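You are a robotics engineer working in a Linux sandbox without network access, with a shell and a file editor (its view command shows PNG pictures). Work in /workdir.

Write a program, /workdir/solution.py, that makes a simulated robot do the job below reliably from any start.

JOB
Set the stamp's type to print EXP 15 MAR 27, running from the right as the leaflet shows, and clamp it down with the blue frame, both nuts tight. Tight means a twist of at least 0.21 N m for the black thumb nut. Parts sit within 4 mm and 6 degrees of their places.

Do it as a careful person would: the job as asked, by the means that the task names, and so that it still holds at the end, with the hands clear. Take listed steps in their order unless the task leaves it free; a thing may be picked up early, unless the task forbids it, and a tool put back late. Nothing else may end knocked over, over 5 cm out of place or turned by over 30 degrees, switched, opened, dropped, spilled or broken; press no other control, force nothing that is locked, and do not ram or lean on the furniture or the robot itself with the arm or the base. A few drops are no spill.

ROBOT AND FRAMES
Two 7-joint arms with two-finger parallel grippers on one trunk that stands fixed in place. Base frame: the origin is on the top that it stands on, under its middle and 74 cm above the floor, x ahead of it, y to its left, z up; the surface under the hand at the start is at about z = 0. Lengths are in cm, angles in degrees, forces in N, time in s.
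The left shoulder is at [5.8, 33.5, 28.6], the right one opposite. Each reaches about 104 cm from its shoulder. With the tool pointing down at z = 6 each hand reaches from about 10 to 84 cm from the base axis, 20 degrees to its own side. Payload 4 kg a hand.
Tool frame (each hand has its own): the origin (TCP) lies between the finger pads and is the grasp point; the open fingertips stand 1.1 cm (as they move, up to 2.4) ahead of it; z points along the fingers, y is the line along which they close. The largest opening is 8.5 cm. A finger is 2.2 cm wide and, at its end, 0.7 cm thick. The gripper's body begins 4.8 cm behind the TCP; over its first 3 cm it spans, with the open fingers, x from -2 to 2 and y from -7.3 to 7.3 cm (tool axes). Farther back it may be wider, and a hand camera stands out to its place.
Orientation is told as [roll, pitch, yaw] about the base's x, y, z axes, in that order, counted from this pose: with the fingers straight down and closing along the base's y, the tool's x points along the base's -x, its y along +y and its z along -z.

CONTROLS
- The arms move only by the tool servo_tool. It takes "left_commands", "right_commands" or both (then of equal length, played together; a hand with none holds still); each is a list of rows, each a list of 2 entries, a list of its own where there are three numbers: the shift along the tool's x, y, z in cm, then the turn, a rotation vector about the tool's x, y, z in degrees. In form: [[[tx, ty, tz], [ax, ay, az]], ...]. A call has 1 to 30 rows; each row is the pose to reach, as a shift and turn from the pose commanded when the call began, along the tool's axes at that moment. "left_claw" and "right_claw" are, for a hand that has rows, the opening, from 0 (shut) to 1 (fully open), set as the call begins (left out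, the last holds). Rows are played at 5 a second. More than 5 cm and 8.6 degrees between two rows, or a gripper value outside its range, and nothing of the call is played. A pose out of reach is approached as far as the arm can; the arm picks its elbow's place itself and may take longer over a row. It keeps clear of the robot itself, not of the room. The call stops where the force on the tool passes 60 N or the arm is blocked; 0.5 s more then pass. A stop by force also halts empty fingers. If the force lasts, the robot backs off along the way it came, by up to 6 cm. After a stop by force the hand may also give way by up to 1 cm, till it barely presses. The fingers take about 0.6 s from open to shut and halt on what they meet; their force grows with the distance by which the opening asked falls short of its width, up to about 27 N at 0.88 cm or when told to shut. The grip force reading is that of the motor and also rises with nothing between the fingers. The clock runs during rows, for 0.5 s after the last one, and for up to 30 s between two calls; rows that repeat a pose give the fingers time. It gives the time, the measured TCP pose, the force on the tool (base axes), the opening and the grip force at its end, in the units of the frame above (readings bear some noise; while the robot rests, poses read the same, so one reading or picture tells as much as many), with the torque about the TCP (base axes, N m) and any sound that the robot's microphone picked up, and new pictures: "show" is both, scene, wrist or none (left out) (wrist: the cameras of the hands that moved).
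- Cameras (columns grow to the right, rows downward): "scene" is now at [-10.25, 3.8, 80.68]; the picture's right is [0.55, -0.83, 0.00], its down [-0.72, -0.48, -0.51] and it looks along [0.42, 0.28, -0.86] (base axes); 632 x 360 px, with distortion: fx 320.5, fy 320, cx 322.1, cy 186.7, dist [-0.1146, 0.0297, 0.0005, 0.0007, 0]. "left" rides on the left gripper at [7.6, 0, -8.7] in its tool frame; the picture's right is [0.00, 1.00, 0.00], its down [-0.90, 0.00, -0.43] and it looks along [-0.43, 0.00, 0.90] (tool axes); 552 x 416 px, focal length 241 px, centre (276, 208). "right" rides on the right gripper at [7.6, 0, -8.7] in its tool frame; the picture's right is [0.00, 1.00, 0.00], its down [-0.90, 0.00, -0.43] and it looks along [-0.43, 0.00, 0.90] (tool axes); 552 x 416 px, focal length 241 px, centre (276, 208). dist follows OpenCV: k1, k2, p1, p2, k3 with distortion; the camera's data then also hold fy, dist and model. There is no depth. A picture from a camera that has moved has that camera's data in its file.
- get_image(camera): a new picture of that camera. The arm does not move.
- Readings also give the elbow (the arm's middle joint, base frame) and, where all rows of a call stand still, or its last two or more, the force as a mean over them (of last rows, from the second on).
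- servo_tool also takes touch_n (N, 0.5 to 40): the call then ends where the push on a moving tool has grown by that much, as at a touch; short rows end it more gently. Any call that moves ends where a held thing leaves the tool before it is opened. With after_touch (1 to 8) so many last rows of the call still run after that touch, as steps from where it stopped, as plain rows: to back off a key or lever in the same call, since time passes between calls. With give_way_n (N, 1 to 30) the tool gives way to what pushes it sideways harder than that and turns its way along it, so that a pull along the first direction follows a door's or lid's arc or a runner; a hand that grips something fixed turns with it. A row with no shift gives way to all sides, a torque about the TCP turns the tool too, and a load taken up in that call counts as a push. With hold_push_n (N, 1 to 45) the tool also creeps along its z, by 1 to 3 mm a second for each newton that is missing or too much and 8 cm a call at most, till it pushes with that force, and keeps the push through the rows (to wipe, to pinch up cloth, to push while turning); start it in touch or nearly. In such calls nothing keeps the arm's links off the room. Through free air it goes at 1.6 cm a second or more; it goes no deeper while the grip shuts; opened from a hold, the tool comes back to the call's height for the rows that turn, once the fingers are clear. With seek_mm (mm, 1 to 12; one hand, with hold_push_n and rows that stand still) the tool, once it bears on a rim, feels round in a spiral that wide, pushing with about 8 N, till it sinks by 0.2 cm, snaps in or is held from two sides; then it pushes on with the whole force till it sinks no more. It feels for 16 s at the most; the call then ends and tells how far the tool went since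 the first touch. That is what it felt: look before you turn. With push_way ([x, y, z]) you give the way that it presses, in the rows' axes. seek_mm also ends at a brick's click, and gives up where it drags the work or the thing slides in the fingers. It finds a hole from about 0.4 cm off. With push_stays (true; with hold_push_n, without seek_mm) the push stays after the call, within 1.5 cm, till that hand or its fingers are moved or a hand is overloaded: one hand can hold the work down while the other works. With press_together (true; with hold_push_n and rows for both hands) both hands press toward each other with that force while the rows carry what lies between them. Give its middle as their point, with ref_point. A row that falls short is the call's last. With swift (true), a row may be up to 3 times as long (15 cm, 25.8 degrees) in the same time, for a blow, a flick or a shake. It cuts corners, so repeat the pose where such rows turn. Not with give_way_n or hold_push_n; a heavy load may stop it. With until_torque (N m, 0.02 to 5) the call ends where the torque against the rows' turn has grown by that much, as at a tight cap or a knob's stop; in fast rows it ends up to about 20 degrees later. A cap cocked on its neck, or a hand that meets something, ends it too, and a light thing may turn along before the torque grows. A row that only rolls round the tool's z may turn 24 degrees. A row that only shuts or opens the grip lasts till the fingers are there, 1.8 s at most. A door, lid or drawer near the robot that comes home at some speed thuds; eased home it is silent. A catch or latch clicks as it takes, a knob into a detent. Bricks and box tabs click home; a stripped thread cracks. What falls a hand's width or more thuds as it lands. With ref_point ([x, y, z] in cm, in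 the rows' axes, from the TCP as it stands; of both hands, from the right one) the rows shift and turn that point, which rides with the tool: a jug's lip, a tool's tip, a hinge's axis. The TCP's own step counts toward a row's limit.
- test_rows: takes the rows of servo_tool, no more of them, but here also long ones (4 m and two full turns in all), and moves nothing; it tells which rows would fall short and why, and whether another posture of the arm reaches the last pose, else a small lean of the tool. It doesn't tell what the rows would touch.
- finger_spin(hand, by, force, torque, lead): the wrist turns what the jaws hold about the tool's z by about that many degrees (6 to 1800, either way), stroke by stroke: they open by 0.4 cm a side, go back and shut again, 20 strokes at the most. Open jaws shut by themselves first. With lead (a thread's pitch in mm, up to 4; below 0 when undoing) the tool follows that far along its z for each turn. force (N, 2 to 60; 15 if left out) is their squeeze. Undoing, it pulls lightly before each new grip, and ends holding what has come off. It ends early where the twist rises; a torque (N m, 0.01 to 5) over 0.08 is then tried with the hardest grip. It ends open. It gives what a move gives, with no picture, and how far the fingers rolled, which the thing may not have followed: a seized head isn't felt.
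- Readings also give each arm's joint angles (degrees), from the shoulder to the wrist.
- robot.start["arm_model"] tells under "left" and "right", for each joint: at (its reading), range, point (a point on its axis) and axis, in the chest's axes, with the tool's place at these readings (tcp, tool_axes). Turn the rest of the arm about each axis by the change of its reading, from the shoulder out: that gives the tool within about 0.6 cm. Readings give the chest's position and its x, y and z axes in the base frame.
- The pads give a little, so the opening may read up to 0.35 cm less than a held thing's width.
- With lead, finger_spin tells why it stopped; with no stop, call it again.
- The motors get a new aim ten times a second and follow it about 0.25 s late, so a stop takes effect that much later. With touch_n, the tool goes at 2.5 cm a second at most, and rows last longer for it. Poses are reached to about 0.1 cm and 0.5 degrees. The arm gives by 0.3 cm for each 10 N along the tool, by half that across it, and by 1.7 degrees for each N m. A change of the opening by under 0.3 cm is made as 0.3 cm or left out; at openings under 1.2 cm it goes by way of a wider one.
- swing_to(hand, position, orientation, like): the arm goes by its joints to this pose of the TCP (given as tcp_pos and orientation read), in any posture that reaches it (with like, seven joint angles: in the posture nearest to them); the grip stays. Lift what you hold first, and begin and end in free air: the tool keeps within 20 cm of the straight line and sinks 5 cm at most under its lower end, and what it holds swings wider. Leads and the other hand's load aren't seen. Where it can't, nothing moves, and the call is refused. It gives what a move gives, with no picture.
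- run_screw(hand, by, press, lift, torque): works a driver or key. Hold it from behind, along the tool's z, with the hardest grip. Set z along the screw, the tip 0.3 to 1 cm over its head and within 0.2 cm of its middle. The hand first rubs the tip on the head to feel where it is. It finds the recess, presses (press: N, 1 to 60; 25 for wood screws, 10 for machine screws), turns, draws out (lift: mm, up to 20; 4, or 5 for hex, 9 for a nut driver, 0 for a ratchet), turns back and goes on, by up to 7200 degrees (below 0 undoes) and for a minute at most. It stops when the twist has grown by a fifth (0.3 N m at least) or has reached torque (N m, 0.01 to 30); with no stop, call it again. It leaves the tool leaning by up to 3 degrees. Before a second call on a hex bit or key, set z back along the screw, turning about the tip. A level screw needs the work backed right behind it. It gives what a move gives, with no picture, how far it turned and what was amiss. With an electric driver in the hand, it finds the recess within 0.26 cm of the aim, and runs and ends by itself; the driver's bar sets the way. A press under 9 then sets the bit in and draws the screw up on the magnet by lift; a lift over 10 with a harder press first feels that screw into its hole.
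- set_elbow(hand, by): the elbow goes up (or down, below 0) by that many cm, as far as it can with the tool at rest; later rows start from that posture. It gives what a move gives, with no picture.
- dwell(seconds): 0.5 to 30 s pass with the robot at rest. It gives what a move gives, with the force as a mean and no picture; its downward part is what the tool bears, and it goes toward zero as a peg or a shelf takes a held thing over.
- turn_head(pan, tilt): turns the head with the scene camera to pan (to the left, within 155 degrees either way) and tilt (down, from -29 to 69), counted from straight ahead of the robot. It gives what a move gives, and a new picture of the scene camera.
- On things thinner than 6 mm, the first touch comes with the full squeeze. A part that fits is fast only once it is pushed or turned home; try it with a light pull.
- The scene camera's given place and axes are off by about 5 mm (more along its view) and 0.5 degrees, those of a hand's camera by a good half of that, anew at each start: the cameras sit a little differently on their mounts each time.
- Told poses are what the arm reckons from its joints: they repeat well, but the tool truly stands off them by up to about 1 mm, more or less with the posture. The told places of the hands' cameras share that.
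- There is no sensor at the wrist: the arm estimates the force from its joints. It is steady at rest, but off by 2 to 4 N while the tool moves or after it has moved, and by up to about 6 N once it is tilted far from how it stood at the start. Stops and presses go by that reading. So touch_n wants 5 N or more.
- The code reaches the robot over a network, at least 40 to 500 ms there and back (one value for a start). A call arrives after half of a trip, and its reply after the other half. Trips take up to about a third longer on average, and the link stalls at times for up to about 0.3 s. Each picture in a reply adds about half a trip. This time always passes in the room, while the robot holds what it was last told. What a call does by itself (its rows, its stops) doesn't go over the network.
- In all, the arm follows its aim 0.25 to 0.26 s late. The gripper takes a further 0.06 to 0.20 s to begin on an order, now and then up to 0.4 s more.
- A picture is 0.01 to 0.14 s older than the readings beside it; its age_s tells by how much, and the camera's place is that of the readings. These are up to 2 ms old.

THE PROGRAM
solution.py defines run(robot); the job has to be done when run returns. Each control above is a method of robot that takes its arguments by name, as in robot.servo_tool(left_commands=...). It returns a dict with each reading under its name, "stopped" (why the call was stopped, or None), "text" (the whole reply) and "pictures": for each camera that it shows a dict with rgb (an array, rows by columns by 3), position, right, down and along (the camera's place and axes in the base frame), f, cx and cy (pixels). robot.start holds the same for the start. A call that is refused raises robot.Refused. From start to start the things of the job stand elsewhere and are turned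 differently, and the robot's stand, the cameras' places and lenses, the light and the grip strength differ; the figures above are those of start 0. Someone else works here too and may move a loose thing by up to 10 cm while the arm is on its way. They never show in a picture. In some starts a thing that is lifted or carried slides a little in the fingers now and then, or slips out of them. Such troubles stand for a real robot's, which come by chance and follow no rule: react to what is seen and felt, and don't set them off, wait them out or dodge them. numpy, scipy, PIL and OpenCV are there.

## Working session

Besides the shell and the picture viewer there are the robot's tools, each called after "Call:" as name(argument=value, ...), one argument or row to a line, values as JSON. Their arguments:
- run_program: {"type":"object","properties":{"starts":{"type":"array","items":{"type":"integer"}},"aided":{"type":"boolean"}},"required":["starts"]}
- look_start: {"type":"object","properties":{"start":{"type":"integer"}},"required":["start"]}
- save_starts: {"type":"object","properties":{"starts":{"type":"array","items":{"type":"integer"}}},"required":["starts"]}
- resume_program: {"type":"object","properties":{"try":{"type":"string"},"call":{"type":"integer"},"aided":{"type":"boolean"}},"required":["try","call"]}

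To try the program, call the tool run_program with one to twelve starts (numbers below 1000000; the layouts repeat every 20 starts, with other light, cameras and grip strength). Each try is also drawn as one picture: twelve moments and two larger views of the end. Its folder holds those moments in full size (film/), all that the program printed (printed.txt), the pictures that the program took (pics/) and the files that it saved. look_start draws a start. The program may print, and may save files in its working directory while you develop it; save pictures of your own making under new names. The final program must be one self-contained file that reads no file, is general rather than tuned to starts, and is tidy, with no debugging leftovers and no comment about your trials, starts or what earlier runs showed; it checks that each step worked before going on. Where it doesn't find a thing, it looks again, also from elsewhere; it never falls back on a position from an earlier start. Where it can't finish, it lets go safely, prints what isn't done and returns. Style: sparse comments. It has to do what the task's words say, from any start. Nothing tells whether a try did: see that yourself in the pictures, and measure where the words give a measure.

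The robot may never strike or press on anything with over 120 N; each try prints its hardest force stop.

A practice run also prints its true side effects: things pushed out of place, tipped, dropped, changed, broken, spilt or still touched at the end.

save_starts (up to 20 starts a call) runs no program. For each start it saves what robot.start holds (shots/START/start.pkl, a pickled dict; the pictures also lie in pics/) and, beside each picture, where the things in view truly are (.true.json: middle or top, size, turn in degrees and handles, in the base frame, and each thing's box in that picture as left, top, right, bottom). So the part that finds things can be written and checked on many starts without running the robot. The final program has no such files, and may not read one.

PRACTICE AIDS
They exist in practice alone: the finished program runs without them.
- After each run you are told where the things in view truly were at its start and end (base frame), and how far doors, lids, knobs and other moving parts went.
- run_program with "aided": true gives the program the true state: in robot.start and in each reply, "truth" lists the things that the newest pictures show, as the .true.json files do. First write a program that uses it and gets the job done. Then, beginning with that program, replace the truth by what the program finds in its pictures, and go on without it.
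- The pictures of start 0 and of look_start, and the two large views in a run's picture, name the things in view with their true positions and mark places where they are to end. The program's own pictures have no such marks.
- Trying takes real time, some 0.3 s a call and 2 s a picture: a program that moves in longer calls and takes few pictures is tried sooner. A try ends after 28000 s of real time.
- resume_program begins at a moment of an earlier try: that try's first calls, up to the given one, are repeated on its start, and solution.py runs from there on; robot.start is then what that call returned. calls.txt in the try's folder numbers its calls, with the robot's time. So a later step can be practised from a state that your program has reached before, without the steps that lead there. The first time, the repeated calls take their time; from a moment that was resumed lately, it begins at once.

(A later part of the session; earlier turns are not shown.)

```bash
cd /workdir/dev; cat a_core.py b_see.py
```

```text
"""Sets the date stamp's type, clamps it with the blue frame and tightens both nuts.

Lengths are in cm, angles in degrees; poses are 4 x 4 matrices in the base frame.
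"""
from collections import namedtuple
from functools import lru_cache, partial
from itertools import product

import cv2
import numpy as np
from scipy.ndimage import gaussian_filter1d
from scipy.spatial import ConvexHull
from scipy.spatial.transform import Rotation


class Failed(Exception):
    """A step can't be done."""


class Mishap(Exception):
    """A part isn't where it should be, in the hand or on the table."""


# ---------------------------------------------------------------- geometry

def wrap(angle):
    return (angle + 180.0) % 360.0 - 180.0


def turn(x=0.0, y=0.0, z=0.0):
    T = np.eye(4)
    T[:3, :3] = cv2.Rodrigues(np.radians([x, y, z]))[0]
    return T


def shift(x=0.0, y=0.0, z=0.0):
    T = np.eye(4)
    T[:3, 3] = x, y, z
    return T


def inv(T):
    return np.linalg.inv(T)


def apply(T, points):
    return np.asarray(points, float) @ T[:3, :3].T + T[:3, 3]


def rotvec(T):
    return Rotation.from_matrix(T[:3, :3]).as_rotvec(degrees=True)


def bearing(v):
    return np.degrees(np.arctan2(v[1], v[0]))


def gap(A, B):
    return np.linalg.norm(A[:3, 3] - B[:3, 3])


def angle(A, B):
    return np.linalg.norm(rotvec(inv(A) @ B))


def tilt(T):
    return np.degrees(np.arccos(np.clip(T[2, 2], -1, 1)))


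def raised(T, height):
    return shift(z=height) @ T


def over(T, height):
    """The tool pose at that height, or higher, from which open fingers come down to T."""
    way = np.array([0, 0, 1.0]) - T[2, 1] * T[:3, 1]
    return shift(*(way * max(0, height - T[2, 3]) / way[2])) @ T


# ---------------------------------------------------------------- arms

DOWN = turn(x=180)
UPPER_ARM, FOREARM, WRIST_TO_TCP = 42.08, 31.43, 30.95
NEAREST, FARTHEST = 25.2, 72.0
ROW_TIME = 0.2


def tip_length(opening):
    """How far the fingertips stand ahead of the TCP."""
    return np.sqrt(5.72 ** 2 - (opening / 2 - 0.54) ** 2) - 3.3


def lean_and_heading(T):
    axis = np.cross([0, 0, -1.0], T[:3, 2])
    size = np.linalg.norm(axis)
    lean = axis / max(size, 1e-9) * np.degrees(np.arctan2(size, -T[2, 2]))
    return lean, bearing((turn(*-lean) @ T)[:3, 0])


class Hand:
    def __init__(self, robot, name):
        self.robot, self.name = robot, name
        self.side = 1 if name == 'left' else -1
        axis = robot.start['arm_model'][name]['point'][0]
        self.shoulder = np.add(robot.start['chest position'], [axis[0], axis[1], 0])
        self.mount, self.mount_support = None, 0.0
        self.parked = False
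        self.read(robot.start)
        self.aim = self.pose

    def read(self, reply):
        angles = reply[self.name + '_orientation']
        self.pose = shift(*reply[self.name + '_tcp_pos'])
        self.pose[:3, :3] = Rotation.from_euler('xyz', angles, degrees=True).as_matrix() @ np.diag([-1, 1, -1])
        self.opening = reply[self.name + '_opening']
        self.force = np.array(reply[self.name + '_contact_force'])
        self.stopped = reply['stopped']
        return reply

    def reach(self, T):
        return T[:3, 3] - WRIST_TO_TCP * T[:3, 2] - self.shoulder

    def posture(self, T):
        """Joint angles for this tool pose with the elbow straight up."""
        w = self.reach(T)
        d, a, b = np.linalg.norm(w), UPPER_ARM, FOREARM
        bend = 180 - np.degrees(np.arccos(np.clip((a * a + b * b - d * d) / (2 * a * b), -1, 1)))
        lift = np.degrees(np.arccos(w[2] / d) - np.arccos(np.clip((a * a + d * d - b * b) / (2 * a * d), -1, 1)))
        W = inv(turn(z=bearing(w)) @ turn(y=lift + bend)) @ T
        twist, pitch = bearing(W[:2, 2]), np.degrees(np.arccos(np.clip(W[2, 2], -1, 1)))
        roll = wrap(bearing([-W[2, 0], W[2, 1]]) - 180)
        return [-self.side * bearing(w), lift, 0.0, bend, self.side * twist, pitch, self.side * roll]

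    def strain(self, T):
        """A cost that grows toward the arm's limits; infinite beyond them."""
        d, q = np.linalg.norm(self.reach(T)), self.posture(T)
        if not NEAREST <= d <= FARTHEST or abs(q[6]) > 160 or not 8 < q[5] < 112 or abs(q[4]) > 110:
            return np.inf
        return max(0, d - 69.5) + max(0, 27 - d) + abs(q[6]) / 60

    def between(self, A, B, fractions):
        """Poses on the way from A to B that keep the wrist within its ranges."""
        (lean_a, head_a), (lean_b, head_b) = lean_and_heading(A), lean_and_heading(B)
        az_a, az_b = bearing(self.reach(A)), bearing(self.reach(B))
        sweep = wrap(head_b - az_b) - wrap(head_a - az_a) + az_b - az_a
        if abs(wrap(sweep)) < 30:
            sweep = wrap(sweep)
        nearest = min(NEAREST + 0.5, np.linalg.norm(self.reach(A)), np.linalg.norm(self.reach(B)))
        poses = []
        for s in fractions:
            T = shift(*(A[:3, 3] * (1 - s) + B[:3, 3] * s))
            T = T @ turn(*(lean_a * (1 - s) + lean_b * s)) @ turn(z=head_a + sweep * s) @ DOWN
            w = self.reach(T)
            if np.linalg.norm(w) < nearest:
                T[:2, 3] += w[:2] * (np.sqrt(nearest ** 2 - w[2] ** 2) / np.linalg.norm(w[:2]) - 1)
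            poses.append(T)
        return poses

    def path(self, A, B, speed, eased):
        probe = self.between(A, B, np.linspace(0, 1, 9))
        steps = [inv(P) @ Q for P, Q in zip(probe, probe[1:])]
        rows = 8 * max(max(np.linalg.norm(S[:3, 3]) / (speed * ROW_TIME), np.linalg.norm(rotvec(S)) / 7.5)
                       for S in steps)
        count = int(np.ceil(rows * (1.3 if eased else 1.0) + 1e-6))
        s = np.arange(1, count + 1) / count
        return self.between(A, B, s - 0.045 * np.sin(2 * np.pi * s) if eased else s)

    def rows(self, poses):
        steps = [inv(self.aim) @ T for T in poses]
        return [[S[:3, 3].tolist(), rotvec(S).tolist()] for S in steps]

    def play(self, poses, opening=None, **options):
        """Plays the poses as rows; tells whether they ran to the end."""
        self.parked = False
        if opening is not None:
            options[self.name + '_claw'] = float(np.clip(opening / 8.5, 0, 1))
        for k in range(0, len(poses), 22):
            part = poses[k:k + 22]
            reply = self.read(self.robot.servo_tool(**{self.name + '_commands': self.rows(part)}, **options))
            if self.stopped or gap(self.pose, part[-1]) > 1.0 or 'out of reach' in reply['text']:
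                self.aim = self.pose
                return False
            self.aim = part[-1]
        return True

    def move(self, *goals, speed=20.0, hold=1, **options):
        poses = []
        for A, B in zip((self.aim,) + goals, goals):
            poses += self.path(A, B, speed, eased=speed > 5)
        return self.play(poses + [goals[-1]] * hold, **options) and gap(self.pose, goals[-1]) < 0.6

    def grip(self, opening):
        return self.play([self.aim] * 2, opening)

    def trim(self, goal, within=0.06):
        """Takes out what the arm stands off the goal, sideways first of all."""
        for _ in range(2):
            error = goal[:3, 3] - self.pose[:3, 3]
            if np.abs(error * [1, 1, 0.5]).max() < within and angle(self.pose, goal) < 0.6:
                break
            if not self.play([self.aim @ inv(self.pose) @ goal] * 2):
                return False
        self.aim = goal
        return gap(self.pose, goal) < 0.3

    def look(self):
        return self.read(self.robot.servo_tool(**{self.name + '_commands': self.rows([self.aim])}, show='wrist'))

    def feel(self, goal, force=6.0, speed=1.0):
        """Creeps toward the goal; tells whether something was met on the way."""
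        return not self.play(self.path(self.aim, goal, speed, eased=False), touch_n=force)

    def can_follow(self, goals):
        poses = [T for A, B in zip([self.aim] + goals, goals) for T in self.between(A, B, [0.34, 0.67, 1.0])]
        reply = self.robot.test_rows(**{self.name + '_commands': self.rows(poses)})
        return 'would fall short' not in reply['text']

    def swing(self, T):
        angles = Rotation.from_matrix(T[:3, :3] @ np.diag([-1, 1, -1])).as_euler('xyz', degrees=True)
        try:
            self.read(self.robot.swing_to(hand=self.name, position=T[:3, 3].tolist(), orientation=angles.tolist(),
                                          like=[float(q) for q in self.posture(T)]))
        except self.robot.Refused:
            return False
        self.parked = False
        self.aim = self.pose
        return not self.stopped and gap(self.pose, T) < 1.0

    def park(self):
        """Folds the arm up over its own base, clear of the work and the other arm."""
        if self.parked:
            return
        high = raised(self.aim, max(0, 20 - self.aim[2, 3]))
        if high[0, 3] > 40:
            high = raised(high, max(0, 36 - high[2, 3]))
            self.move(high)
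            high = shift(x=40 - high[0, 3]) @ high
        if gap(high, self.aim) > 0.1:
            self.move(high)
        rest = shift(*self.shoulder) @ turn(z=-10) @ shift(32, 0, 33) @ DOWN @ turn(y=30)
        self.parked = self.swing(rest) or self.move(rest)


# ---------------------------------------------------------------- parts

def box(x0, x1, y0, y1, z0, z1):
    return np.array([(x, y, z) for x in (x0, x1) for y in (y0, y1) for z in (z0, z1)], float)


def disc(radius, z0, z1, x=0.0, sides=20):
    angles = np.linspace(0, 2 * np.pi, sides, endpoint=False)
    return np.array([(x + radius * np.cos(a), radius * np.sin(a), z) for a in angles for z in (z0, z1)])


def ring(points):
    points = np.array(points, float)
    return list(zip(points, np.roll(points, -1, axis=0)))


def rectangle(x, y, z):
    return ring([(-x, -y, z), (x, -y, z), (x, y, z), (-x, y, z)])


def circle(radius, z, x=0.0, sides=20):
    return ring(disc(radius, z, z, x, sides)[::2])


def pieces(edges, length):
    """The edges cut into stretches of about that length, with small gaps between them."""
    stretches = []
    for a, b in np.array(edges, float):
        count = max(1, round(np.linalg.norm(b - a) / length))
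        stretches += [[a + (b - a) * (k + s) / count for s in (0.12, 0.88)] for k in range(count)]
    return np.array(stretches)


class Shape:
    """Convex solids of one material, the edges that show on them, and the ways they can rest on a flat."""

    def __init__(self, solids, edges=(), material=None, rests=()):
        self.solids, self.edges, self.material = solids, edges, material
        self.rests = [np.eye(4), *rests]
        self.planes = [np.unique(ConvexHull(solid).equations.round(5), axis=0) for solid in solids]
        self.corners = np.vstack(solids)
        self.size = np.ptp(self.corners, axis=0)
        self.middle = self.corners.min(axis=0) + self.size / 2
        self.radius = np.linalg.norm(self.corners - self.middle, axis=1).max()

    def standing(self, attitude, spot):
        """The pose with that attitude whose middle is over the spot and whose lowest corner is at its height."""
        middle = apply(attitude, self.middle)
        return shift(spot[0] - middle[0], spot[1] - middle[1], spot[2] - apply(attitude, self.corners)[:, 2].min()) @ attitude


class Part:
    def __init__(self, shape, pose, name=None):
        self.shape, self.pose, self.name = shape, pose, name

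    def at(self, pose):
        return Part(self.shape, pose, self.name)

    @property
    def centre(self):
        return apply(self.pose, self.shape.middle)

    @property
    def solids(self):
        return [apply(self.pose, solid) for solid in self.shape.solids]

    def distance(self, points):
        """How far the points are outside the part, at least; negative inside."""
        local = (points - self.pose[:3, 3]) @ self.pose[:3, :3]
        return np.min([(local @ planes[:, :3].T + planes[:, 3]).max(axis=-1) for planes in self.shape.planes], axis=0)

    def hides(self, points, eye):
        points, eye = apply(inv(self.pose), points), apply(inv(self.pose), eye)
        hidden = np.zeros(len(points), bool)
        for planes in self.shape.planes:
            start, end = points @ planes[:, :3].T + planes[:, 3] + 0.02, planes[:, :3] @ eye + planes[:, 3] + 0.02
            crossing = start / np.where(np.abs(start - end) < 1e-9, 1e-9, start - end)
            enters = np.where(start > end, crossing, 0).max(axis=1)
            leaves = np.where(start > end, 1, crossing).min(axis=1)
            hidden |= np.maximum(enters, 0) < np.minimum(leaves, 1)
        return hidden


def clearance(points, things, enough=1.0):
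    """The least distance from the points to the table and the things, or `enough` where it is more."""
    least = min(enough, points[:, 2].min())
    for thing in things:
        local = (points - thing.pose[:3, 3]) @ thing.pose[:3, :3]
        near = (np.abs(local - thing.shape.middle) < thing.shape.size / 2 + enough).all(axis=1)
        if near.any():
            least = min(least, thing.distance(points[near]).min())
    return least


def type_shape(width, height):
    x = width / 2
    profile = [(-1.1, 0), (1.1, 0), (1.1, 1.2), (0.8, 1.2), (0.8, height), (-0.8, height), (-0.8, 1.2), (-1.1, 1.2)]
    edges = [edge for side in (-x, x) for edge in ring([(side, y, z) for y, z in profile])]
    edges += [((-x, y, z), (x, y, z)) for y, z in profile]
    rests = [turn(y=90), turn(x=90 + np.degrees(np.arctan2(0.3, height - 1.2))), turn(x=180)]
    return Shape([box(-x, x, -1.1, 1.1, 0, 1.2), box(-x, x, -0.8, 0.8, 0, height)], pieces(edges, 0.7), 'brass', rests)


def holder_shape():
    solids = [box(-12.2, 12.2, -3, 3, 0, 1.4), box(-11.8, -6.7, -2.3, 2.3, 0, 2.6), box(6.7, 11.8, -2.3, 2.3, 0, 2.6),
              box(-11.8, 11.8, -2.3, -1.15, 0, 2.6), box(-11.8, 11.8, 1.15, 2.3, 0, 2.6),
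              disc(0.28, 2.6, STUD_TOP, -STUD, 8), disc(0.28, 2.6, STUD_TOP, STUD, 8)]
    edges = rectangle(12.2, 3, 1.4) + rectangle(11.8, 2.3, 2.6) + rectangle(6.7, 1.15, 2.6) + rectangle(6.7, 1.15, 1.4)
    edges += [((-6, -3, 0), (6, -3, 0)), ((-6, -2.3, 1.4), (6, -2.3, 1.4))]
    edges += [edge for x in (-6, 6) for edge in (((x, -3, 0), (x, -3, 1.4)), ((x, -2.3, 1.4), (x, -3, 1.4)))]
    return Shape(solids, pieces(edges, 1.0))


def frame_shape():
    solids = [box(-11.6, -6.8, -2, 2, 0, 0.5), box(6.8, 11.6, -2, 2, 0, 0.5),
              box(-11.6, 11.6, -2, -0.9, 0, 0.5), box(-11.6, 11.6, 0.9, 2, 0, 0.5)]
    edges = [edge for z in (0, 0.5) for edge in rectangle(11.6, 2, z) + rectangle(6.8, 0.9, z)]
    return Shape(solids, pieces(edges + circle(0.38, 0.5, -STUD, 6) + circle(0.38, 0.5, STUD, 6), 1.0), 'blue')


def nut_shape():
    edges = circle(1.385, 0.45) + circle(1.385, 1.4) + circle(0.93, 0, sides=14) + circle(0.35, 0, sides=6) + circle(0.35, 1.4, sides=6)
    return Shape([disc(1.4, 0.45, 1.4), disc(0.93, 0, 0.45)], pieces(edges, 1.0), 'black', [turn(y=90), turn(x=180)])


def tray_shape(x, y, fittings=()):
    rims = [rim * [s, s, 1] for rim in (box(x - 0.6, x, -y, y, 0, 1.2), box(-x, x, y - 0.6, y, 0, 1.2)) for s in (1, -1)]
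< truncated lines 371-389 >
...z - 5.6, z - 5.2), box(-2, 2, 0.6, 2.2, -8.6, -8)],
              np.r_[box(-1.4, 1.4, y + 1.2, y + 3.3, z - 5.6, z - 4.2), box(-1.4, 1.4, 3, 6.9, -8.6, -7.4)]]
    return [solid * [1, side, 1] for solid in halves for side in (1, -1)] + [box(-3, 3, -3.7, 3.7, -8.6, -6.0)]


STUD, STUD_TOP = 10.0, 4.8
SLOT_END, SLOT_FLOOR, FRAME_SEAT, NUT_SEAT, THREAD_START = 6.7, 1.4, 2.6, 3.1, 3.7
HOLDER, FRAME, NUT, PADS = holder_shape(), frame_shape(), nut_shape(), pads_shape()
WORD, DIGIT, BLANK = type_shape(3.3, 2.6), type_shape(1.3, 2.6), type_shape(1.3, 2.3)
TYPE_TRAY = tray_shape(10, 9.5)
CLAMP_TRAY = tray_shape(13.5, 7.5, [box(x - 0.5, x + 0.5, -0.5, 5.5, 0, 1.8) for x in (-8, 8)])
SHAPES = {'brass': [WORD, DIGIT, BLANK], 'blue': [FRAME], 'black': [NUT]}


# ---------------------------------------------------------------- pictures

def ramp(value, low, high):
    return np.clip((value - low) / (high - low), 0, 1)


def round_kernel(size):
    return cv2.getStructuringElement(cv2.MORPH_ELLIPSE, (size, size))


class Blob:
    def __init__(self, outline):
        self.outline = outline
        self.area = cv2.contourArea(np.float32(outline[:, :2]))
        (x, y), (a, b), angle = cv2.minAreaRect(np.float32(outline[:, :2]))
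        self.centre, self.length, self.width = np.array([x, y, outline[0, 2]]), max(a, b), min(a, b)
        self.pose = shift(x, y) @ turn(z=angle + 90 * (b > a))


class View:
    """A picture with its camera, and how much each pixel looks like each material."""

    def __init__(self, picture, camera, tool=None, opening=None):
        self.rgb = picture['rgb'].astype(np.float32)
        self.size = np.array(self.rgb.shape[1::-1])
        self.focus = np.array([picture['f'], picture.get('fy', picture['f'])])
        self.middle = np.array([picture['cx'], picture['cy']]) - 0.5
        self.dist = np.array(picture.get('dist', [0.0] * 5))
        self.camera, self.eye = camera, camera[:3, 3]
        self.clear = np.ones(self.rgb.shape[:2], np.float32)
        if tool is not None:
            gripper = [self.project(apply(tool, solid)) for solid in gripper_solids(opening)]
            self.clear = cv2.erode(self.clear - (painted(gripper, self.size, fine=1) > 0), np.ones((5, 5)))
        soft = cv2.GaussianBlur(self.rgb, (0, 0), 0.7) + 3
        red, green, blue = np.moveaxis(np.log(soft / self.table_colour(soft)), 2, 0)
        warm, yellow = red - green, green - blue
        brass = np.minimum(ramp(yellow - 1.25 * warm, 0.05, 0.19), ramp(yellow, 0.08, 0.3))
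        brass = np.maximum(brass, ramp(yellow - warm, 0.04, 0.1) * ramp(yellow, 0.13, 0.21) * ramp(green, -0.5, -0.25))
        bluish = ramp(-warm - 0.5 * yellow, 0.1, 0.4)
        dark = ramp(-np.maximum(red, blue), 0.45, 0.85)
        self.layers = {'brass': brass, 'blue': bluish, 'red': ramp(warm - yellow, 0.15, 0.55),
                       'brown': np.minimum(ramp(warm, 0.08, 0.2), ramp(yellow, 0.06, 0.16)),
                       'black': dark * (1 - ramp(warm, 0.05, 0.2)) * (1 - brass) * (1 - bluish)}

    def table_colour(self, soft):
        pixels = soft[::4, ::4][self.clear[::4, ::4] > 0]
        for limit in (0.2, 0.1):
            tint = np.log(pixels / pixels[:, 1:2])
            middle = np.median(tint, axis=0) if limit < 0.2 else 0
            pixels = pixels[np.abs(tint - middle).max(axis=1) < limit]
        return np.median(pixels[pixels[:, 1] >= np.median(pixels[:, 1])], axis=0)

    def depth(self, points):
        return (np.asarray(points) - self.eye) @ self.camera[:3, 2]

    def project(self, points):
        local = (np.asarray(points) - self.eye) @ self.camera[:3, :3]
        flat = local[..., :2] / np.maximum(local[..., 2:], 0.5)
        if self.dist.any():
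            k1, k2, p1, p2, k3 = self.dist
            x, y = flat[..., 0], flat[..., 1]
            r2 = x * x + y * y
            gain = 1 + r2 * (k1 + r2 * (k2 + r2 * k3))
            flat = np.stack([x * gain + 2 * p1 * x * y + p2 * (r2 + 2 * x * x),
                             y * gain + 2 * p2 * x * y + p1 * (r2 + 2 * y * y)], axis=-1)
        return flat * self.focus + self.middle

    def meet(self, pixels, height):
        """Where the pixels' rays meet the level plane at that height."""
        flat = ((np.asarray(pixels, float) - self.middle) / self.focus).reshape(-1, 1, 2)
        flat = cv2.undistortPoints(flat, np.eye(3), self.dist)[:, 0]
        rays = np.c_[flat, np.ones(len(flat))] @ self.camera[:3, :3].T
        points = self.eye + rays * (height - self.eye[2]) / np.minimum(rays[:, 2:], -0.01)
        return points.reshape(np.shape(pixels)[:-1] + (3,))

    def sample(self, layer, points):
        """The layer's values where the points (a grid of them) show."""
        pixels = np.clip(self.project(points), -9, 9999).astype(np.float32)
        return cv2.remap(layer, pixels[..., 0], pixels[..., 1], cv2.INTER_LINEAR)

    def shows(self, points):
        """Which points are in the picture and not behind the gripper."""
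        return (self.depth(points) > 3) & (self.sample(self.clear, points[None])[0] > 0.99)

    def blobs(self, materials, height, least, known=()):
        """The blobs of these materials, of at least that area, that the known parts don't explain."""
        mask = (np.max([self.layers[material] for material in materials], axis=0) * self.clear > 0.45).astype(np.uint8)
        if known:
            covered = painted([self.project(solid) for part in known for solid in part.solids], self.size, fine=1)
            mask[cv2.dilate(covered, round_kernel(5)) > 0] = 0
        outlines = cv2.findContours(cv2.morphologyEx(mask, cv2.MORPH_CLOSE, round_kernel(3)), cv2.RETR_EXTERNAL, cv2.CHAIN_APPROX_NONE)[0]
        blobs = [Blob(self.meet(outline[:, 0], height)) for outline in outlines if len(outline) > 5]
        return [blob for blob in blobs if blob.area >= least]

    def overlooks(self, point, margin):
        """Whether the picture shows the point steeply from above, with some of its surroundings."""
        sight = self.eye - point
        around = point + margin * np.array([(1, 0, 0), (-1, 0, 0), (0, 1, 0), (0, -1, 0)])
        return sight[2] > 0.72 * np.linalg.norm(sight) and self.shows(around).all()

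    def edges_near(self, a, b, reach):
        """For stretches from pixel a to pixel b: a point on the nearest real edge, its normal and its strength."""
        length = np.linalg.norm(b - a, axis=1)
        normal = (b - a)[:, ::-1] * [-1, 1] / np.maximum(length, 1e-6)[:, None]
        offsets = np.arange(-reach - 3, reach + 3.1, 0.25)
        along = a[:, None] + (b - a)[:, None] * np.linspace(0.05, 0.95, 8)[:, None]
        grid = (along[:, :, None] + normal[:, None, None] * offsets[:, None]).reshape(-1, len(offsets), 2)
        profile = cv2.remap(self.rgb, *np.moveaxis(grid.astype(np.float32), 2, 0), cv2.INTER_CUBIC,
                            borderMode=cv2.BORDER_REPLICATE).reshape(len(a), 8, -1, 3).mean(axis=1)
        slope = gaussian_filter1d(4 * np.linalg.norm(gaussian_filter1d(profile, 2, axis=1, order=1), axis=2), 2, axis=1)
        peaks = (slope[:, 1:-1] >= slope[:, :-2]) & (slope[:, 1:-1] > slope[:, 2:]) & (np.abs(offsets[1:-1]) <= reach)
        merit = peaks * np.sqrt(slope[:, 1:-1]) * np.exp(-(offsets[1:-1] / reach) ** 2)
        best = merit.argmax(axis=1) + 1
        before, peak, after = (slope[np.arange(len(a)), best + k] for k in (-1, 0, 1))
        offset = offsets[best] + 0.125 * np.clip((before - after) / np.minimum(before - 2 * peak + after, -1e-9), -2, 2)
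        strength = (merit.max(axis=1) > 0) * ramp(peak, 1.5, 9.5) * np.sqrt(np.minimum(1, length / 8))
        return (a + b) / 2 + normal * offset[:, None], normal, strength


def painted(outlines, size, fine=4):
    """The share of each pixel that the hulls of these sets of pixels cover."""
    canvas = np.zeros((size[1] * fine, size[0] * fine), np.uint8)
    for pixels in outlines:
        corners = np.round(np.clip((pixels + 0.5) * fine - 0.5, -2e4, 2e4) * 8).astype(np.int32)
        cv2.fillConvexPoly(canvas, cv2.convexHull(corners), 255, shift=3)
    return cv2.resize(canvas, tuple(size), interpolation=cv2.INTER_AREA) / np.float32(255)


class Patch:
    """A small map of the blob of one material that a view shows at a point."""

    def __init__(self, view, material, point, radius, others):
        self.view, self.size = view, 48 if radius < 6 else 96
        ball = np.clip(view.project(point + radius * np.r_[np.eye(3), -np.eye(3)]), 0, view.size)
        self.step = max(np.ptp(ball, axis=0).max() / self.size, 0.1)
        self.corner = (ball.min(axis=0) + ball.max(axis=0) - self.step * (self.size - 1)) / 2
        self.pixels = (self.corner + self.step * np.indices((self.size, self.size)).T).astype(np.float32)
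        self.found, self.weight = self.taken(view.layers[material]), self.taken(view.clear)
        level = view.meet(self.pixels, point[2]).reshape(-1, 3)
        for other in others:
            if np.linalg.norm(other.centre - point) < other.shape.radius + 2 * radius:
                alike = other.shape.material == material
                mask = self.cover(other) > 0 if alike else other.hides(level, view.eye).reshape(self.size, -1)
                self.weight *= 1 - cv2.dilate(mask.astype(np.float32), round_kernel(3))
        if radius < 6:
            tight, wide = (cv2.morphologyEx(self.found * self.weight, cv2.MORPH_CLOSE, round_kernel(k)) for k in (3, 9))
            self.found = np.maximum(tight, np.minimum(wide, 2 * self.taken(view.layers['black']) + tight))
            self.keep_nearest_blob((view.project(point) - self.corner) / self.step)

    def taken(self, layer):
        return cv2.remap(cv2.GaussianBlur(layer, (0, 0), 0.4 * self.step), self.pixels, None, cv2.INTER_LINEAR)

    def keep_nearest_blob(self, pixel):
        solid = cv2.morphologyEx((self.found * self.weight > 0.5).astype(np.uint8), cv2.MORPH_OPEN, round_kernel(3))
        count, labels, stats, middles = cv2.connectedComponentsWithStats(solid)
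        if count > 1:
            nearest = 1 + np.argmin(np.linalg.norm(middles[1:] - pixel, axis=1) - np.sqrt(stats[1:, 4]))
            self.found *= cv2.dilate((labels == nearest).astype(np.uint8), round_kernel(5))

    def cover(self, part):
        return painted([(self.view.project(solid) - self.corner) / self.step for solid in part.solids], [self.size] * 2)

    def footprint(self, height):
        return self.view.meet(self.pixels[::2, ::2][(self.found * self.weight)[::2, ::2] > 0.5], height)

    def centroid(self):
        mass = self.found * self.weight + 1e-6
        return (self.pixels * mass[..., None]).sum(axis=(0, 1)) / mass.sum()


# ---------------------------------------------------------------- fitting

LEVEL = (1, 1, 0.01, 0.01, 0.01, 10)
LOOSE = (1, 1, 1, 20, 20, 20)


def nudged(part, step, pivot=None):
    pivot = part.centre if pivot is None else pivot
    return part.at(shift(*(pivot + step[:3])) @ turn(*step[3:]) @ shift(*-pivot) @ part.pose)


def improve(errors, step, spread, probe, scale):
    """One robust Gauss-Newton round on a pose step whose expected size is `spread`."""
    now = errors(step)
    slopes = np.zeros((len(now), 6))
    for k in np.flatnonzero(np.array(spread) > 0.02):
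        change = np.eye(6)[k] * probe[k // 3]
        slopes[:, k] = (errors(step + change) - errors(step - change)) / (2 * change[k])
    weighted = slopes.T / (1 + (now / scale) ** 2)
    prior = np.diag(1 / np.square(spread))
    return step - np.linalg.solve(weighted @ slopes + prior, weighted @ now + prior @ step)


def fit_edges(views, part, spread, reaches=(3, 2, 1.5), others=(), pivot=None):
    """Moves the part till its edges lie on those in the views; also tells the share that do."""
    step, found = np.zeros(6), []

    def errors(step):
        middles = apply(nudged(part, step, pivot).pose, part.shape.edges.mean(axis=1))
        return np.concatenate([((view.project(middles[shown]) - point) * normal).sum(axis=1) * strength
                               for view, shown, point, normal, strength in found]) / 0.5

    for reach in reaches:
        current, found = nudged(part, step, pivot), []
        ends = apply(current.pose, part.shape.edges).reshape(-1, 3)
        for view in views:
            shown = view.shows(ends)
            for blocker in [current, *others]:
                if np.linalg.norm(blocker.centre - current.centre) < blocker.shape.radius + part.shape.radius + 3:
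                    shown &= ~blocker.hides(ends, view.eye)
            shown = shown.reshape(-1, 2).all(axis=1)
            if shown.any():
                pixels = view.project(ends.reshape(-1, 2, 3)[shown])
                found.append((view, shown, *view.edges_near(pixels[:, 0], pixels[:, 1], reach)))
        if not found:
            return part, 0.0
        for _ in range(3):
            step = improve(errors, step, spread, (0.01, 0.1), reach / 2)
    strength = np.concatenate([item[4] for item in found])
    near = np.abs(errors(step)) * 0.5 < 0.8 * strength
    return nudged(part, step, pivot), float(np.sum(strength * near) / (len(strength) + 3))


def overlap(patches, part):
    """How well the part's outline and the patches' blobs agree, from 0 to 1."""
    covers = [patch.cover(part) for patch in patches]
    both = sum((np.minimum(cover, patch.found) * patch.weight).sum() for cover, patch in zip(covers, patches))
    either = sum((np.maximum(cover, patch.found) * patch.weight).sum() for cover, patch in zip(covers, patches))
    return both / (either + 2)


def fit_outline(patches, part, spread, rounds=5):
    def errors(step):
        moved = nudged(part, step)
        return np.concatenate([cv2.GaussianBlur((patch.cover(moved) - patch.found) * patch.weight, (0, 0), 1.0).ravel()
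                               for patch in patches]) / 0.25

    step = np.zeros(6)
    for _ in range(rounds):
        step = improve(errors, step, spread, (0.15, 10 / part.shape.radius), 4.0)
    return nudged(part, step)


def floors_under(points, things):
    """The heights of the surfaces that lie under a fair share of the points."""
    columns = np.stack(np.broadcast_arrays(points[:, :1], points[:, 1:2], np.arange(0, 4.1, 0.1)), axis=2)
    tops = np.zeros(len(points), int)
    for thing in things:
        if np.linalg.norm(points - thing.centre, axis=1).min() < thing.shape.radius:
            tops = np.maximum(tops, ((thing.distance(columns) < 0.03) * np.arange(columns.shape[1])).max(axis=1))
    counts = np.bincount(tops)
    return [0.1 * k for k in np.argsort(-counts)[:3] if counts[k] > 0.04 * len(points)]


def crossing(patches, guess):
    """The point that the patches' blobs show, near the guess in height."""
    heights = guess[2] + np.arange(-1.5, 3, 0.1)
    points = np.array([[patch.view.meet(pixel, z) for z in heights] for patch in patches for pixel in [patch.centroid()]])
    return points.mean(axis=0)[np.argmin(points.var(axis=0).sum(axis=1) + 0.001 * (heights - guess[2]) ** 2)]
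```

```bash
cd /workdir/dev; sed -n '125,152p' b_see.py; grep -v "^ *'[0-9a-f]\{20,\}" b2_read.py | cut -c1-200; cat c_plan.py
```

```text
    return Shape([disc(1.4, 0.45, 1.4), disc(0.93, 0, 0.45)], pieces(edges, 1.0), 'black', [turn(y=90), turn(x=180)])


def tray_shape(x, y, fittings=()):
    rims = [rim * [s, s, 1] for rim in (box(x - 0.6, x, -y, y, 0, 1.2), box(-x, x, y - 0.6, y, 0, 1.2)) for s in (1, -1)]
    edges = [np.multiply(edge, [s, s, 1]) for s in (1, -1)
             for edge in (((x, 2 - y, 1.2), (x, y - 2, 1.2)), ((2 - x, y, 1.2), (x - 2, y, 1.2)))]
    return Shape([box(-x, x, -y, y, 0, 0.6), *rims, *fittings], pieces(edges, 2.0), 'brown')


def pads_shape():
    """The outline that the pads of the open fingers show to the hand camera."""
    outline = np.array([(0.98, 5.03, -2.4), (0.98, 5.02, 0.95), (0.98, 4.21, 0.95), (-0.96, 4.21, 0.95), (-0.96, 4.21, -2.6)])
    edges = np.stack([outline[:-1], outline[1:]], axis=1)
    return Shape([box(-0.9, 0.9, 4.3, 4.9, -2, 0.9)], pieces(np.r_[edges, edges * [1, -1, 1]], 0.55))


def gripper_solids(opening):
    """Convex pieces of the gripper in the tool frame: pads first, then links and palm."""
    y, z = opening / 2, tip_length(opening)
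    halves = [box(-1.1, 1.1, y, y + 0.75, z - 3.75, z),
              box(-0.7, 0.7, y + 0.7, y + 1.4, z - 3.75, z - 0.6),
              box(-1.4, 1.4, y, y + 2.0, z - 5.2, z - 3.6),
              np.r_[box(-2, 2, y - 0.1, y + 1.8, z - 5.6, z - 5.2), box(-2, 2, 0.6, 2.2, -8.6, -8)],
              np.r_[box(-1.4, 1.4, y + 1.2, y + 3.3, z - 5.6, z - 4.2), box(-1.4, 1.4, 3, 6.9, -8.6, -7.4)]]
    return [solid * [1, side, 1] for solid in halves for side in (1, -1)] + [box(-3, 3, -3.7, 3.7, -8.6, -6.0)]




# ---------------------------------------------------------------- telling the parts

def glyphs(names, drawing):
    """Bitmaps of 0.1 cm a cell, mirrored as they stand on the type."""
    rows = [line.split() for line in drawing.strip().splitlines()]
    cells = [np.float32([[cell == '.' for cell in row[k][::-1]] for row in rows]) for k in range(len(names))]
    return {name: cv2.GaussianBlur(np.pad(bitmap, 1, constant_values=1), (0, 0), 0.6) for name, bitmap in zip(names, cells)}


GLYPH_HEIGHT = 2.72
GLYPHS = {WORD: glyphs(['EXP', 'MAR', 'APR'], """
    #########.###....###.#######.. ###....###.....##.....######.. ....###....#######...######...
    #########..###..###..########. ###....###....####....#######. ...#####...########..#######..
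    ###........###..###..###..#### ####..####....####....##...### ...#####...##...###..##...###.
    ###.........######...###...### ####..####....####....##...### ...##.##...##....##..##...###.
    ###..........####....###...### ####..####...######...##...### ..###.###..##...###..##...###.
    ########.....####....###..#### ##.####.##...##..##...#######. ..##...##..########..#######..
    ########.....####....########. ##.####.##...##..##...######.. ..##...##..#######...######...
    ###..........####....#######.. ##.####.##..########..##.###.. .#########.##........##.###...
    ###.........######...###...... ##..##..##..########..##..###. .#########.##........##..###..
    ###........###..###..###...... ##..##..##..##....##..##..###. .##.....##.##........##..###..
    ###........###..###..###...... ##......##.###....###.##...### ###.....#####........##...###.
    #########.###....###.###...... ##......##.##......##.##...### ##.......####........##...###.
    #########.###....###.###...... ##......##.##......##.##....## ##.......####........##....###
    """), DIGIT: glyphs(['1', '2', '4', '5', '7', '8'], """
    ...###... ..#####.. ....####. .#######. ######### ..#####..
    .#####... .#######. ....####. .#######. ######### .#######.
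    ######... .##...### ...#####. .##...... ......### .##...##.
    ...###... .##...### ...#####. .##...... ......##. ###...###
    ...###... ......##. ..##.###. .#####... .....###. .##...##.
    ...###... .....###. .###.###. ########. .....##.. ..#####..
    ...###... ....###.. .##..###. ###..###. ....###.. ..#####..
    ...###... ...###... ##...###. ......### ....##... .##...##.
    ...###... ..###.... ######### ......### ...###... ###...###
    ...###... .###..... ######### ##....### ...###... ###...###
    ...###... .##...... .....###. ###..###. ...##.... ###...###
    ######### ######### .....###. .#######. ..###.... .#######.
    ######### ######### .....###. ..####... ..###.... ..#####..
    """)}


def top_face(view, part, height, margin):
    """The top of a piece of type as a square-on picture; None where it doesn't show."""
    x, y = part.shape.size[0] / 2 + margin, 0.8 + margin
    grid = np.stack(np.broadcast_arrays(np.arange(-x, x + 0.01, 0.1), np.arange(y, -y - 0.01, -0.1)[:, None], height), axis=2)
    sight = view.eye - part.centre
    if sight @ part.pose[:3, 2] < 0.55 * np.linalg.norm(sight) or not view.shows(apply(part.pose, [[0, 0, height]]))[0]:
        return None
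    return view.sample(view.rgb, apply(part.pose, grid))[..., :2].mean(axis=2)


def read(views, part):
    """The piece named and turned as its top reads, and how sure that is (None where the top doesn't show)."""
    if part.shape is BLANK:
        faces = [face for view in views if (face := top_face(view, part, 2.3, -0.3)) is not None]
        plain = [1 - 4 * face.std() / face.mean() for face in faces]
        sure = np.mean(plain) if faces else None
        return Part(BLANK, part.pose, 'blank' if faces and sure > 0.4 else None), sure
    faces = [face for view in views if (face := top_face(view, part, GLYPH_HEIGHT, 0.2)) is not None]
    if not faces:
        return part, None
    readings = []
    for name, bitmap in GLYPHS[part.shape].items():
        for half_turns in (0, 1):
            match = [cv2.matchTemplate(face, np.rot90(bitmap, 2 * half_turns).copy(), cv2.TM_CCOEFF_NORMED).max()
                     * ramp(face[5:-5, 4:-4].std() / face.mean(), 0.04, 0.12) for face in faces]
            readings.append((np.mean(match), name, half_turns))
    sure, name, half_turns = max(readings)
    if sure < 0.65:
        return Part(part.shape, part.pose), sure
    return Part(part.shape, part.pose @ turn(z=180 * half_turns), name), sure


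def lettered(view, shape, spot, margin=1.0):
    """The upright piece near the spot whose lettering fits the picture best."""
    best = (-1, None)
    for yaw in range(0, 360, 10):
        part = Part(shape, shift(*spot) @ turn(z=yaw))
        face = top_face(view, part, GLYPH_HEIGHT, margin)
        for bitmap in GLYPHS[shape].values() if face is not None else ():
            match = cv2.matchTemplate(face, bitmap, cv2.TM_CCOEFF_NORMED)
            _, sure, _, (column, row) = cv2.minMaxLoc(match)
            if sure > best[0]:
                best = sure, part.at(part.pose @ shift(0.1 * column - 0.05 * (match.shape[1] - 1), 0.05 * (len(match) - 1) - 0.1 * row))
    return [best[1]] if best[0] > 0.65 else []


def settle(views, patches, part, spread, others):
    """Fits the part's edges from a near pose; gives it with a merit of about 1 for a true find."""
    twists = (0, -9, 9) if part.shape.material == 'brass' else (0,)
    fits = [fit_edges(views, nudged(part, np.array([0, 0, 0, 0, 0, twist])), spread, others=others) for twist in twists]
    part, support = max(fits, key=lambda fit: fit[1])
    merit = overlap(patches, part)
    if part.shape.material == 'brass':
        part, sure = read(views, part)
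        if sure is not None and part.shape is BLANK:
            merit += 0.4 * min(sure - 0.55, 0.05)
        elif sure is not None:
            merit = max(merit, 3 * sure - 1.7) + 0.4 * (sure - 0.55)
    return part, merit + 0.3 * support


def resting_guesses(patches, shape, rest, floor):
    """The two most likely headings of a part that rests in this way."""
    height = apply(shape.standing(rest, (0, 0, floor)), shape.middle)[2]
    x, y, _ = np.mean([patch.view.meet(patch.centroid(), height) for patch in patches], axis=0)
    turned = [Part(shape, shape.standing(turn(z=yaw) @ rest, (x, y, floor))) for yaw in range(0, 360, 15)]
    turned.sort(key=lambda part: -overlap(patches, part))
    _, across, up = turned[0].pose[:3, :3].T
    unlike = [part for part in turned if min(abs(part.pose[:3, 1] @ across), part.pose[:3, 2] @ up) < 0.75]
    slides = [shift(x=share * shape.radius) for share in (0, -0.15, 0.15, -0.3, 0.3, -0.45, 0.45)]
    return [max((part.at(part.pose @ slide) for slide in slides), key=lambda slid: overlap(patches, slid))
            for part in turned[:1] + unlike[:1]]


def recognise(views, shapes, point, others):
    """The part that best explains the blob at the point, and its merit."""
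    radius = max(shape.radius for shape in shapes) + 1.2
    patches = [Patch(view, shapes[0].material, point, radius, others) for view in views if view.shows(point[None])[0]]
    patches = [patch for patch in patches if (patch.found * patch.weight > 0.5).sum() > 30]
    if not patches:
        return None, 0.0
    centre = crossing(patches, point)
    floors = floors_under(np.vstack([patch.footprint(centre[2]) for patch in patches]), others)
    guesses = [part for shape in shapes for rest in shape.rests for floor in floors
               for part in resting_guesses(patches, shape, rest, floor)]
    guesses.sort(key=lambda part: -overlap(patches, part))
    guesses = [fit_outline(patches, part, LEVEL) for part in guesses[:9]]
    guesses += [part for shape in shapes if shape in GLYPHS for floor in floors
                for part in lettered(patches[0].view, shape, (*point[:2], floor))]
    fits = sorted((settle(views, patches, part, LEVEL, others) for part in guesses), key=lambda fit: -fit[1])
    if len(patches) > 1:
        attitudes = [turn(z=yaw) @ turn(*np.multiply(axis, tilt)) for yaw in range(0, 360, 30)
                     for axis in ((1, 0), (0, 1)) for tilt in (30, 60, 135)]
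        leaning = [Part(shape, shift(*centre) @ attitude @ shift(*-shape.middle)) for shape in shapes for attitude in attitudes]
        leaning.sort(key=lambda part: -overlap(patches, part))
        for part in leaning[:3] + [nudged(part, np.r_[centre - part.centre, 0, 0, 0]) for part, _ in fits[:3]]:
            part, merit = settle(views, patches, fit_outline(patches, part, LOOSE, rounds=8), LOOSE, others)
            afloat = abs(clearance(apply(part.pose, part.shape.edges.reshape(-1, 3)), others))
            fits.append((part, merit - 0.06 - 0.4 * max(0, afloat - 0.2)))
    return max(fits, key=lambda fit: fit[1])


def calibrated_mount(picture, told):
    """The hand camera's pose on the tool, from where it sees the open pads; and how well those fit."""
    view, fits = View(picture, told), []
    for offset in sorted(product((0, -0.35, 0.35), repeat=3), key=lambda offset: np.abs(offset).sum()):
        pads, _ = fit_edges([view], Part(PADS, shift(*offset)), [0.3] * 6, (10, 6, 4, 3, 2, 1.5), pivot=view.eye)
        fits.append(fit_edges([view], Part(PADS, shift(*pads.pose[:3, 3])), [0.3] * 6, (4, 3, 2, 1.5, 1.5), pivot=view.eye))
        if fits[-1][1] > 0.78:
            break
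    pads, support = max(fits, key=lambda fit: fit[1])
    return inv(pads.pose) @ told if support > 0.65 else told, support


def told_camera(picture):
    camera = shift(*picture['position'])
    camera[:3, :3] = Rotation.from_matrix(np.transpose([picture['right'], picture['down'], picture['along']])).as_matrix()
    return camera


# ---------------------------------------------------------------- grips and plans

TRAVEL, CARRY = 8.7, 6.0  # heights of the empty hand's TCP and of a carried part's lowest corner
Grip = namedtuple('Grip', 'pose width cost')
Plan = namedtuple('Plan', 'hand grip goal opening')


def grip_at(tips, width, cost):
    """The grip whose shut fingertips have this pose in the part's frame."""
    return Grip(tips @ DOWN @ shift(z=-tip_length(width)), width, cost)


def top_grips(shape):
    """Grips from above that leave room to put the part into its place."""
    grips = []
    for lean, flip in product(range(-24, 25, 3), (0, 180)):
        cos, sin = np.cos(np.radians(lean)), np.sin(np.radians(lean))
        attitude, corner = turn(y=-lean) @ turn(z=flip), 1.1 * abs(sin)
        if shape is FRAME:
            grips += [grip_at(shift(x, 0, z + corner * (z > 0)) @ attitude, 4.0, abs(lean) + abs(x) + 10 * (z + 0.3))
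                      for x in (0, -4, 4) for z in (-0.3, 0.12)]
        elif shape is NUT:
            grips += [grip_at(turn(z=yaw) @ shift(z=0.35 + corner) @ attitude, 2.75, abs(lean)) for yaw in (0, 45, 90, 135)]
        else:
            # The pads must not overhang toward the piece that was set before.
            x = min(0, shape.size[0] / 2 - 0.15 - 1.1 * cos - 1.45 * max(0, -sin / cos))
            grips.append(grip_at(shift(x, 0, 1.45 + corner) @ attitude, 1.6, abs(lean)))
    return grips


def faces(shape):
    """Pairs of opposite faces: their middle, with y from one to the other, and how far apart they are."""
    width, _, height = shape.size
    if shape is FRAME:
        return [(shift(x, 0, 0.25), 4.0) for x in (0, -5, 5)]
    if shape is NUT:
        return [(shift(z=0.9) @ turn(z=yaw), 2.75) for yaw in (0, 45, 90, 135)] + [(shift(z=0.7) @ turn(x=90), 1.4)]
    return [(shift(z=0.6 + height / 2), 1.6), (shift(z=0.6), 2.2),
            (shift(z=height / 2) @ turn(z=90), width), (shift(z=height / 2) @ turn(x=90), height)]


def workable(T):
    return T[2, 2] < -0.45 and abs(T[2, 1]) < 0.55


@lru_cache(maxsize=None)
def hand_points(opening):
    """Points all over the gripper, its camera and the wrist, in the tool frame."""
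    solids = gripper_solids(opening) + [box(2, 10.8, -4.6, 4.6, -13, -7.3), disc(4.6, -26, -8.6, sides=8), disc(7, -37, -26, sides=8)]
    points = list(solids)
    for k, solid in enumerate(solids):
        pairs = {tuple(sorted(pair)) for face in ConvexHull(solid).simplices for pair in zip(face, np.roll(face, 1))}
        points.append(pieces(solid[np.array(list(pairs))], 0.9 if k < 4 else 5.0).reshape(-1, 3))
    return np.vstack(points)


def finger_room(T, width, things, margin):
    """How much wider than the part the fingers can open at this pose."""
    room = 0.0
    for slack in (0.3, 1.4, 2.8, 4.0):
        if clearance(apply(T, hand_points(round(width + slack, 1))), things) < margin:
            break
        room = slack
    return room


def turning_grips(part, attitude, things, margin):
    """Grips that suit the part both as it lies and when it is set down in that attitude."""
    shape, grips = part.shape, []
    own, set_down = [Part(shape, shift(z=50))], shape.standing(attitude, (0, 0, 0))
    holds = sorted(product((0.8, 0.5, 0.25, 0.0, -0.2), (0, -0.5, 0.5)), key=lambda hold: abs(hold[1]) / 3 - hold[0])
    for (face, width), lean, flip in product(faces(shape), np.arange(0, 360, 7.5), (0, 180)):
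        centred = face @ turn(y=lean) @ turn(z=flip)
        ends = [pose @ centred @ DOWN for pose in (part.pose, set_down)]
        if not all(map(workable, ends)):
            continue
        shut = hand_points(round(width + 0.3, 1))
        for depth, side in holds:
            cost = 10 * (0.8 - depth) + 3 * abs(side) + sum(tilt(T @ DOWN) ** 2 for T in ends) / 800
            grip = grip_at(centred @ shift(side, 0, -depth), width, cost)
            if (apply(set_down @ grip.pose, shut)[:, 2].min() > 0.2 and clearance(apply(own[0].pose @ grip.pose, shut), own) > 0.08
                    and finger_room(part.pose @ grip.pose, width, things, margin) > 1):
                grips.append(grip)
                break
    return grips


def lifted(part, grip, height=CARRY):
    """The tool pose that holds the part at carrying height over this place."""
    T = part.pose @ grip.pose
    return raised(T, max(height - apply(part.pose, part.shape.corners)[:, 2].min(), TRAVEL - T[2, 3], 1.5))


def effort(hand, T):
    return max(hand.strain(T), hand.strain(over(T, TRAVEL + 1))) if workable(T) else np.inf


def plans(hands, busy, part, grips, goals, things, margin=0.1):
    """Ways to move the part to one of the goals (pairs of a pose and a cost), the easiest first."""
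    takes = []
    for grip in grips:
        T = part.pose @ grip.pose
        efforts = [(effort(hand, T) + 3 * (hand is not busy), hand) for hand in hands]
        if min(cost for cost, _ in efforts) < np.inf and (room := finger_room(T, grip.width, things, margin)) > 1:
            takes += [(cost + grip.cost + 8 / room, hand, grip, min(room, 2.8)) for cost, hand in efforts if cost < np.inf]
    takes.sort(key=lambda take: take[0])
    options = [(cost + extra + effort(hand, goal @ grip.pose), Plan(hand, grip, goal, grip.width + room))
               for cost, hand, grip, room in takes[:max(30, 3000 // max(1, len(goals)))] for goal, extra in goals]
    for cost, plan in sorted(options, key=lambda option: option[0]):
        if cost == np.inf:
            return
        way = plan.hand.between(lifted(part, plan.grip), lifted(part.at(plan.goal), plan.grip), np.linspace(0, 1, 7))
        load = apply(inv(plan.grip.pose), part.shape.edges.reshape(-1, 3))
        if (finger_room(plan.goal @ plan.grip.pose, plan.grip.width, things, 0.1) > 1
                and all(clearance(apply(T, load), things) > 0.3 for T in way)):
            yield plan
```

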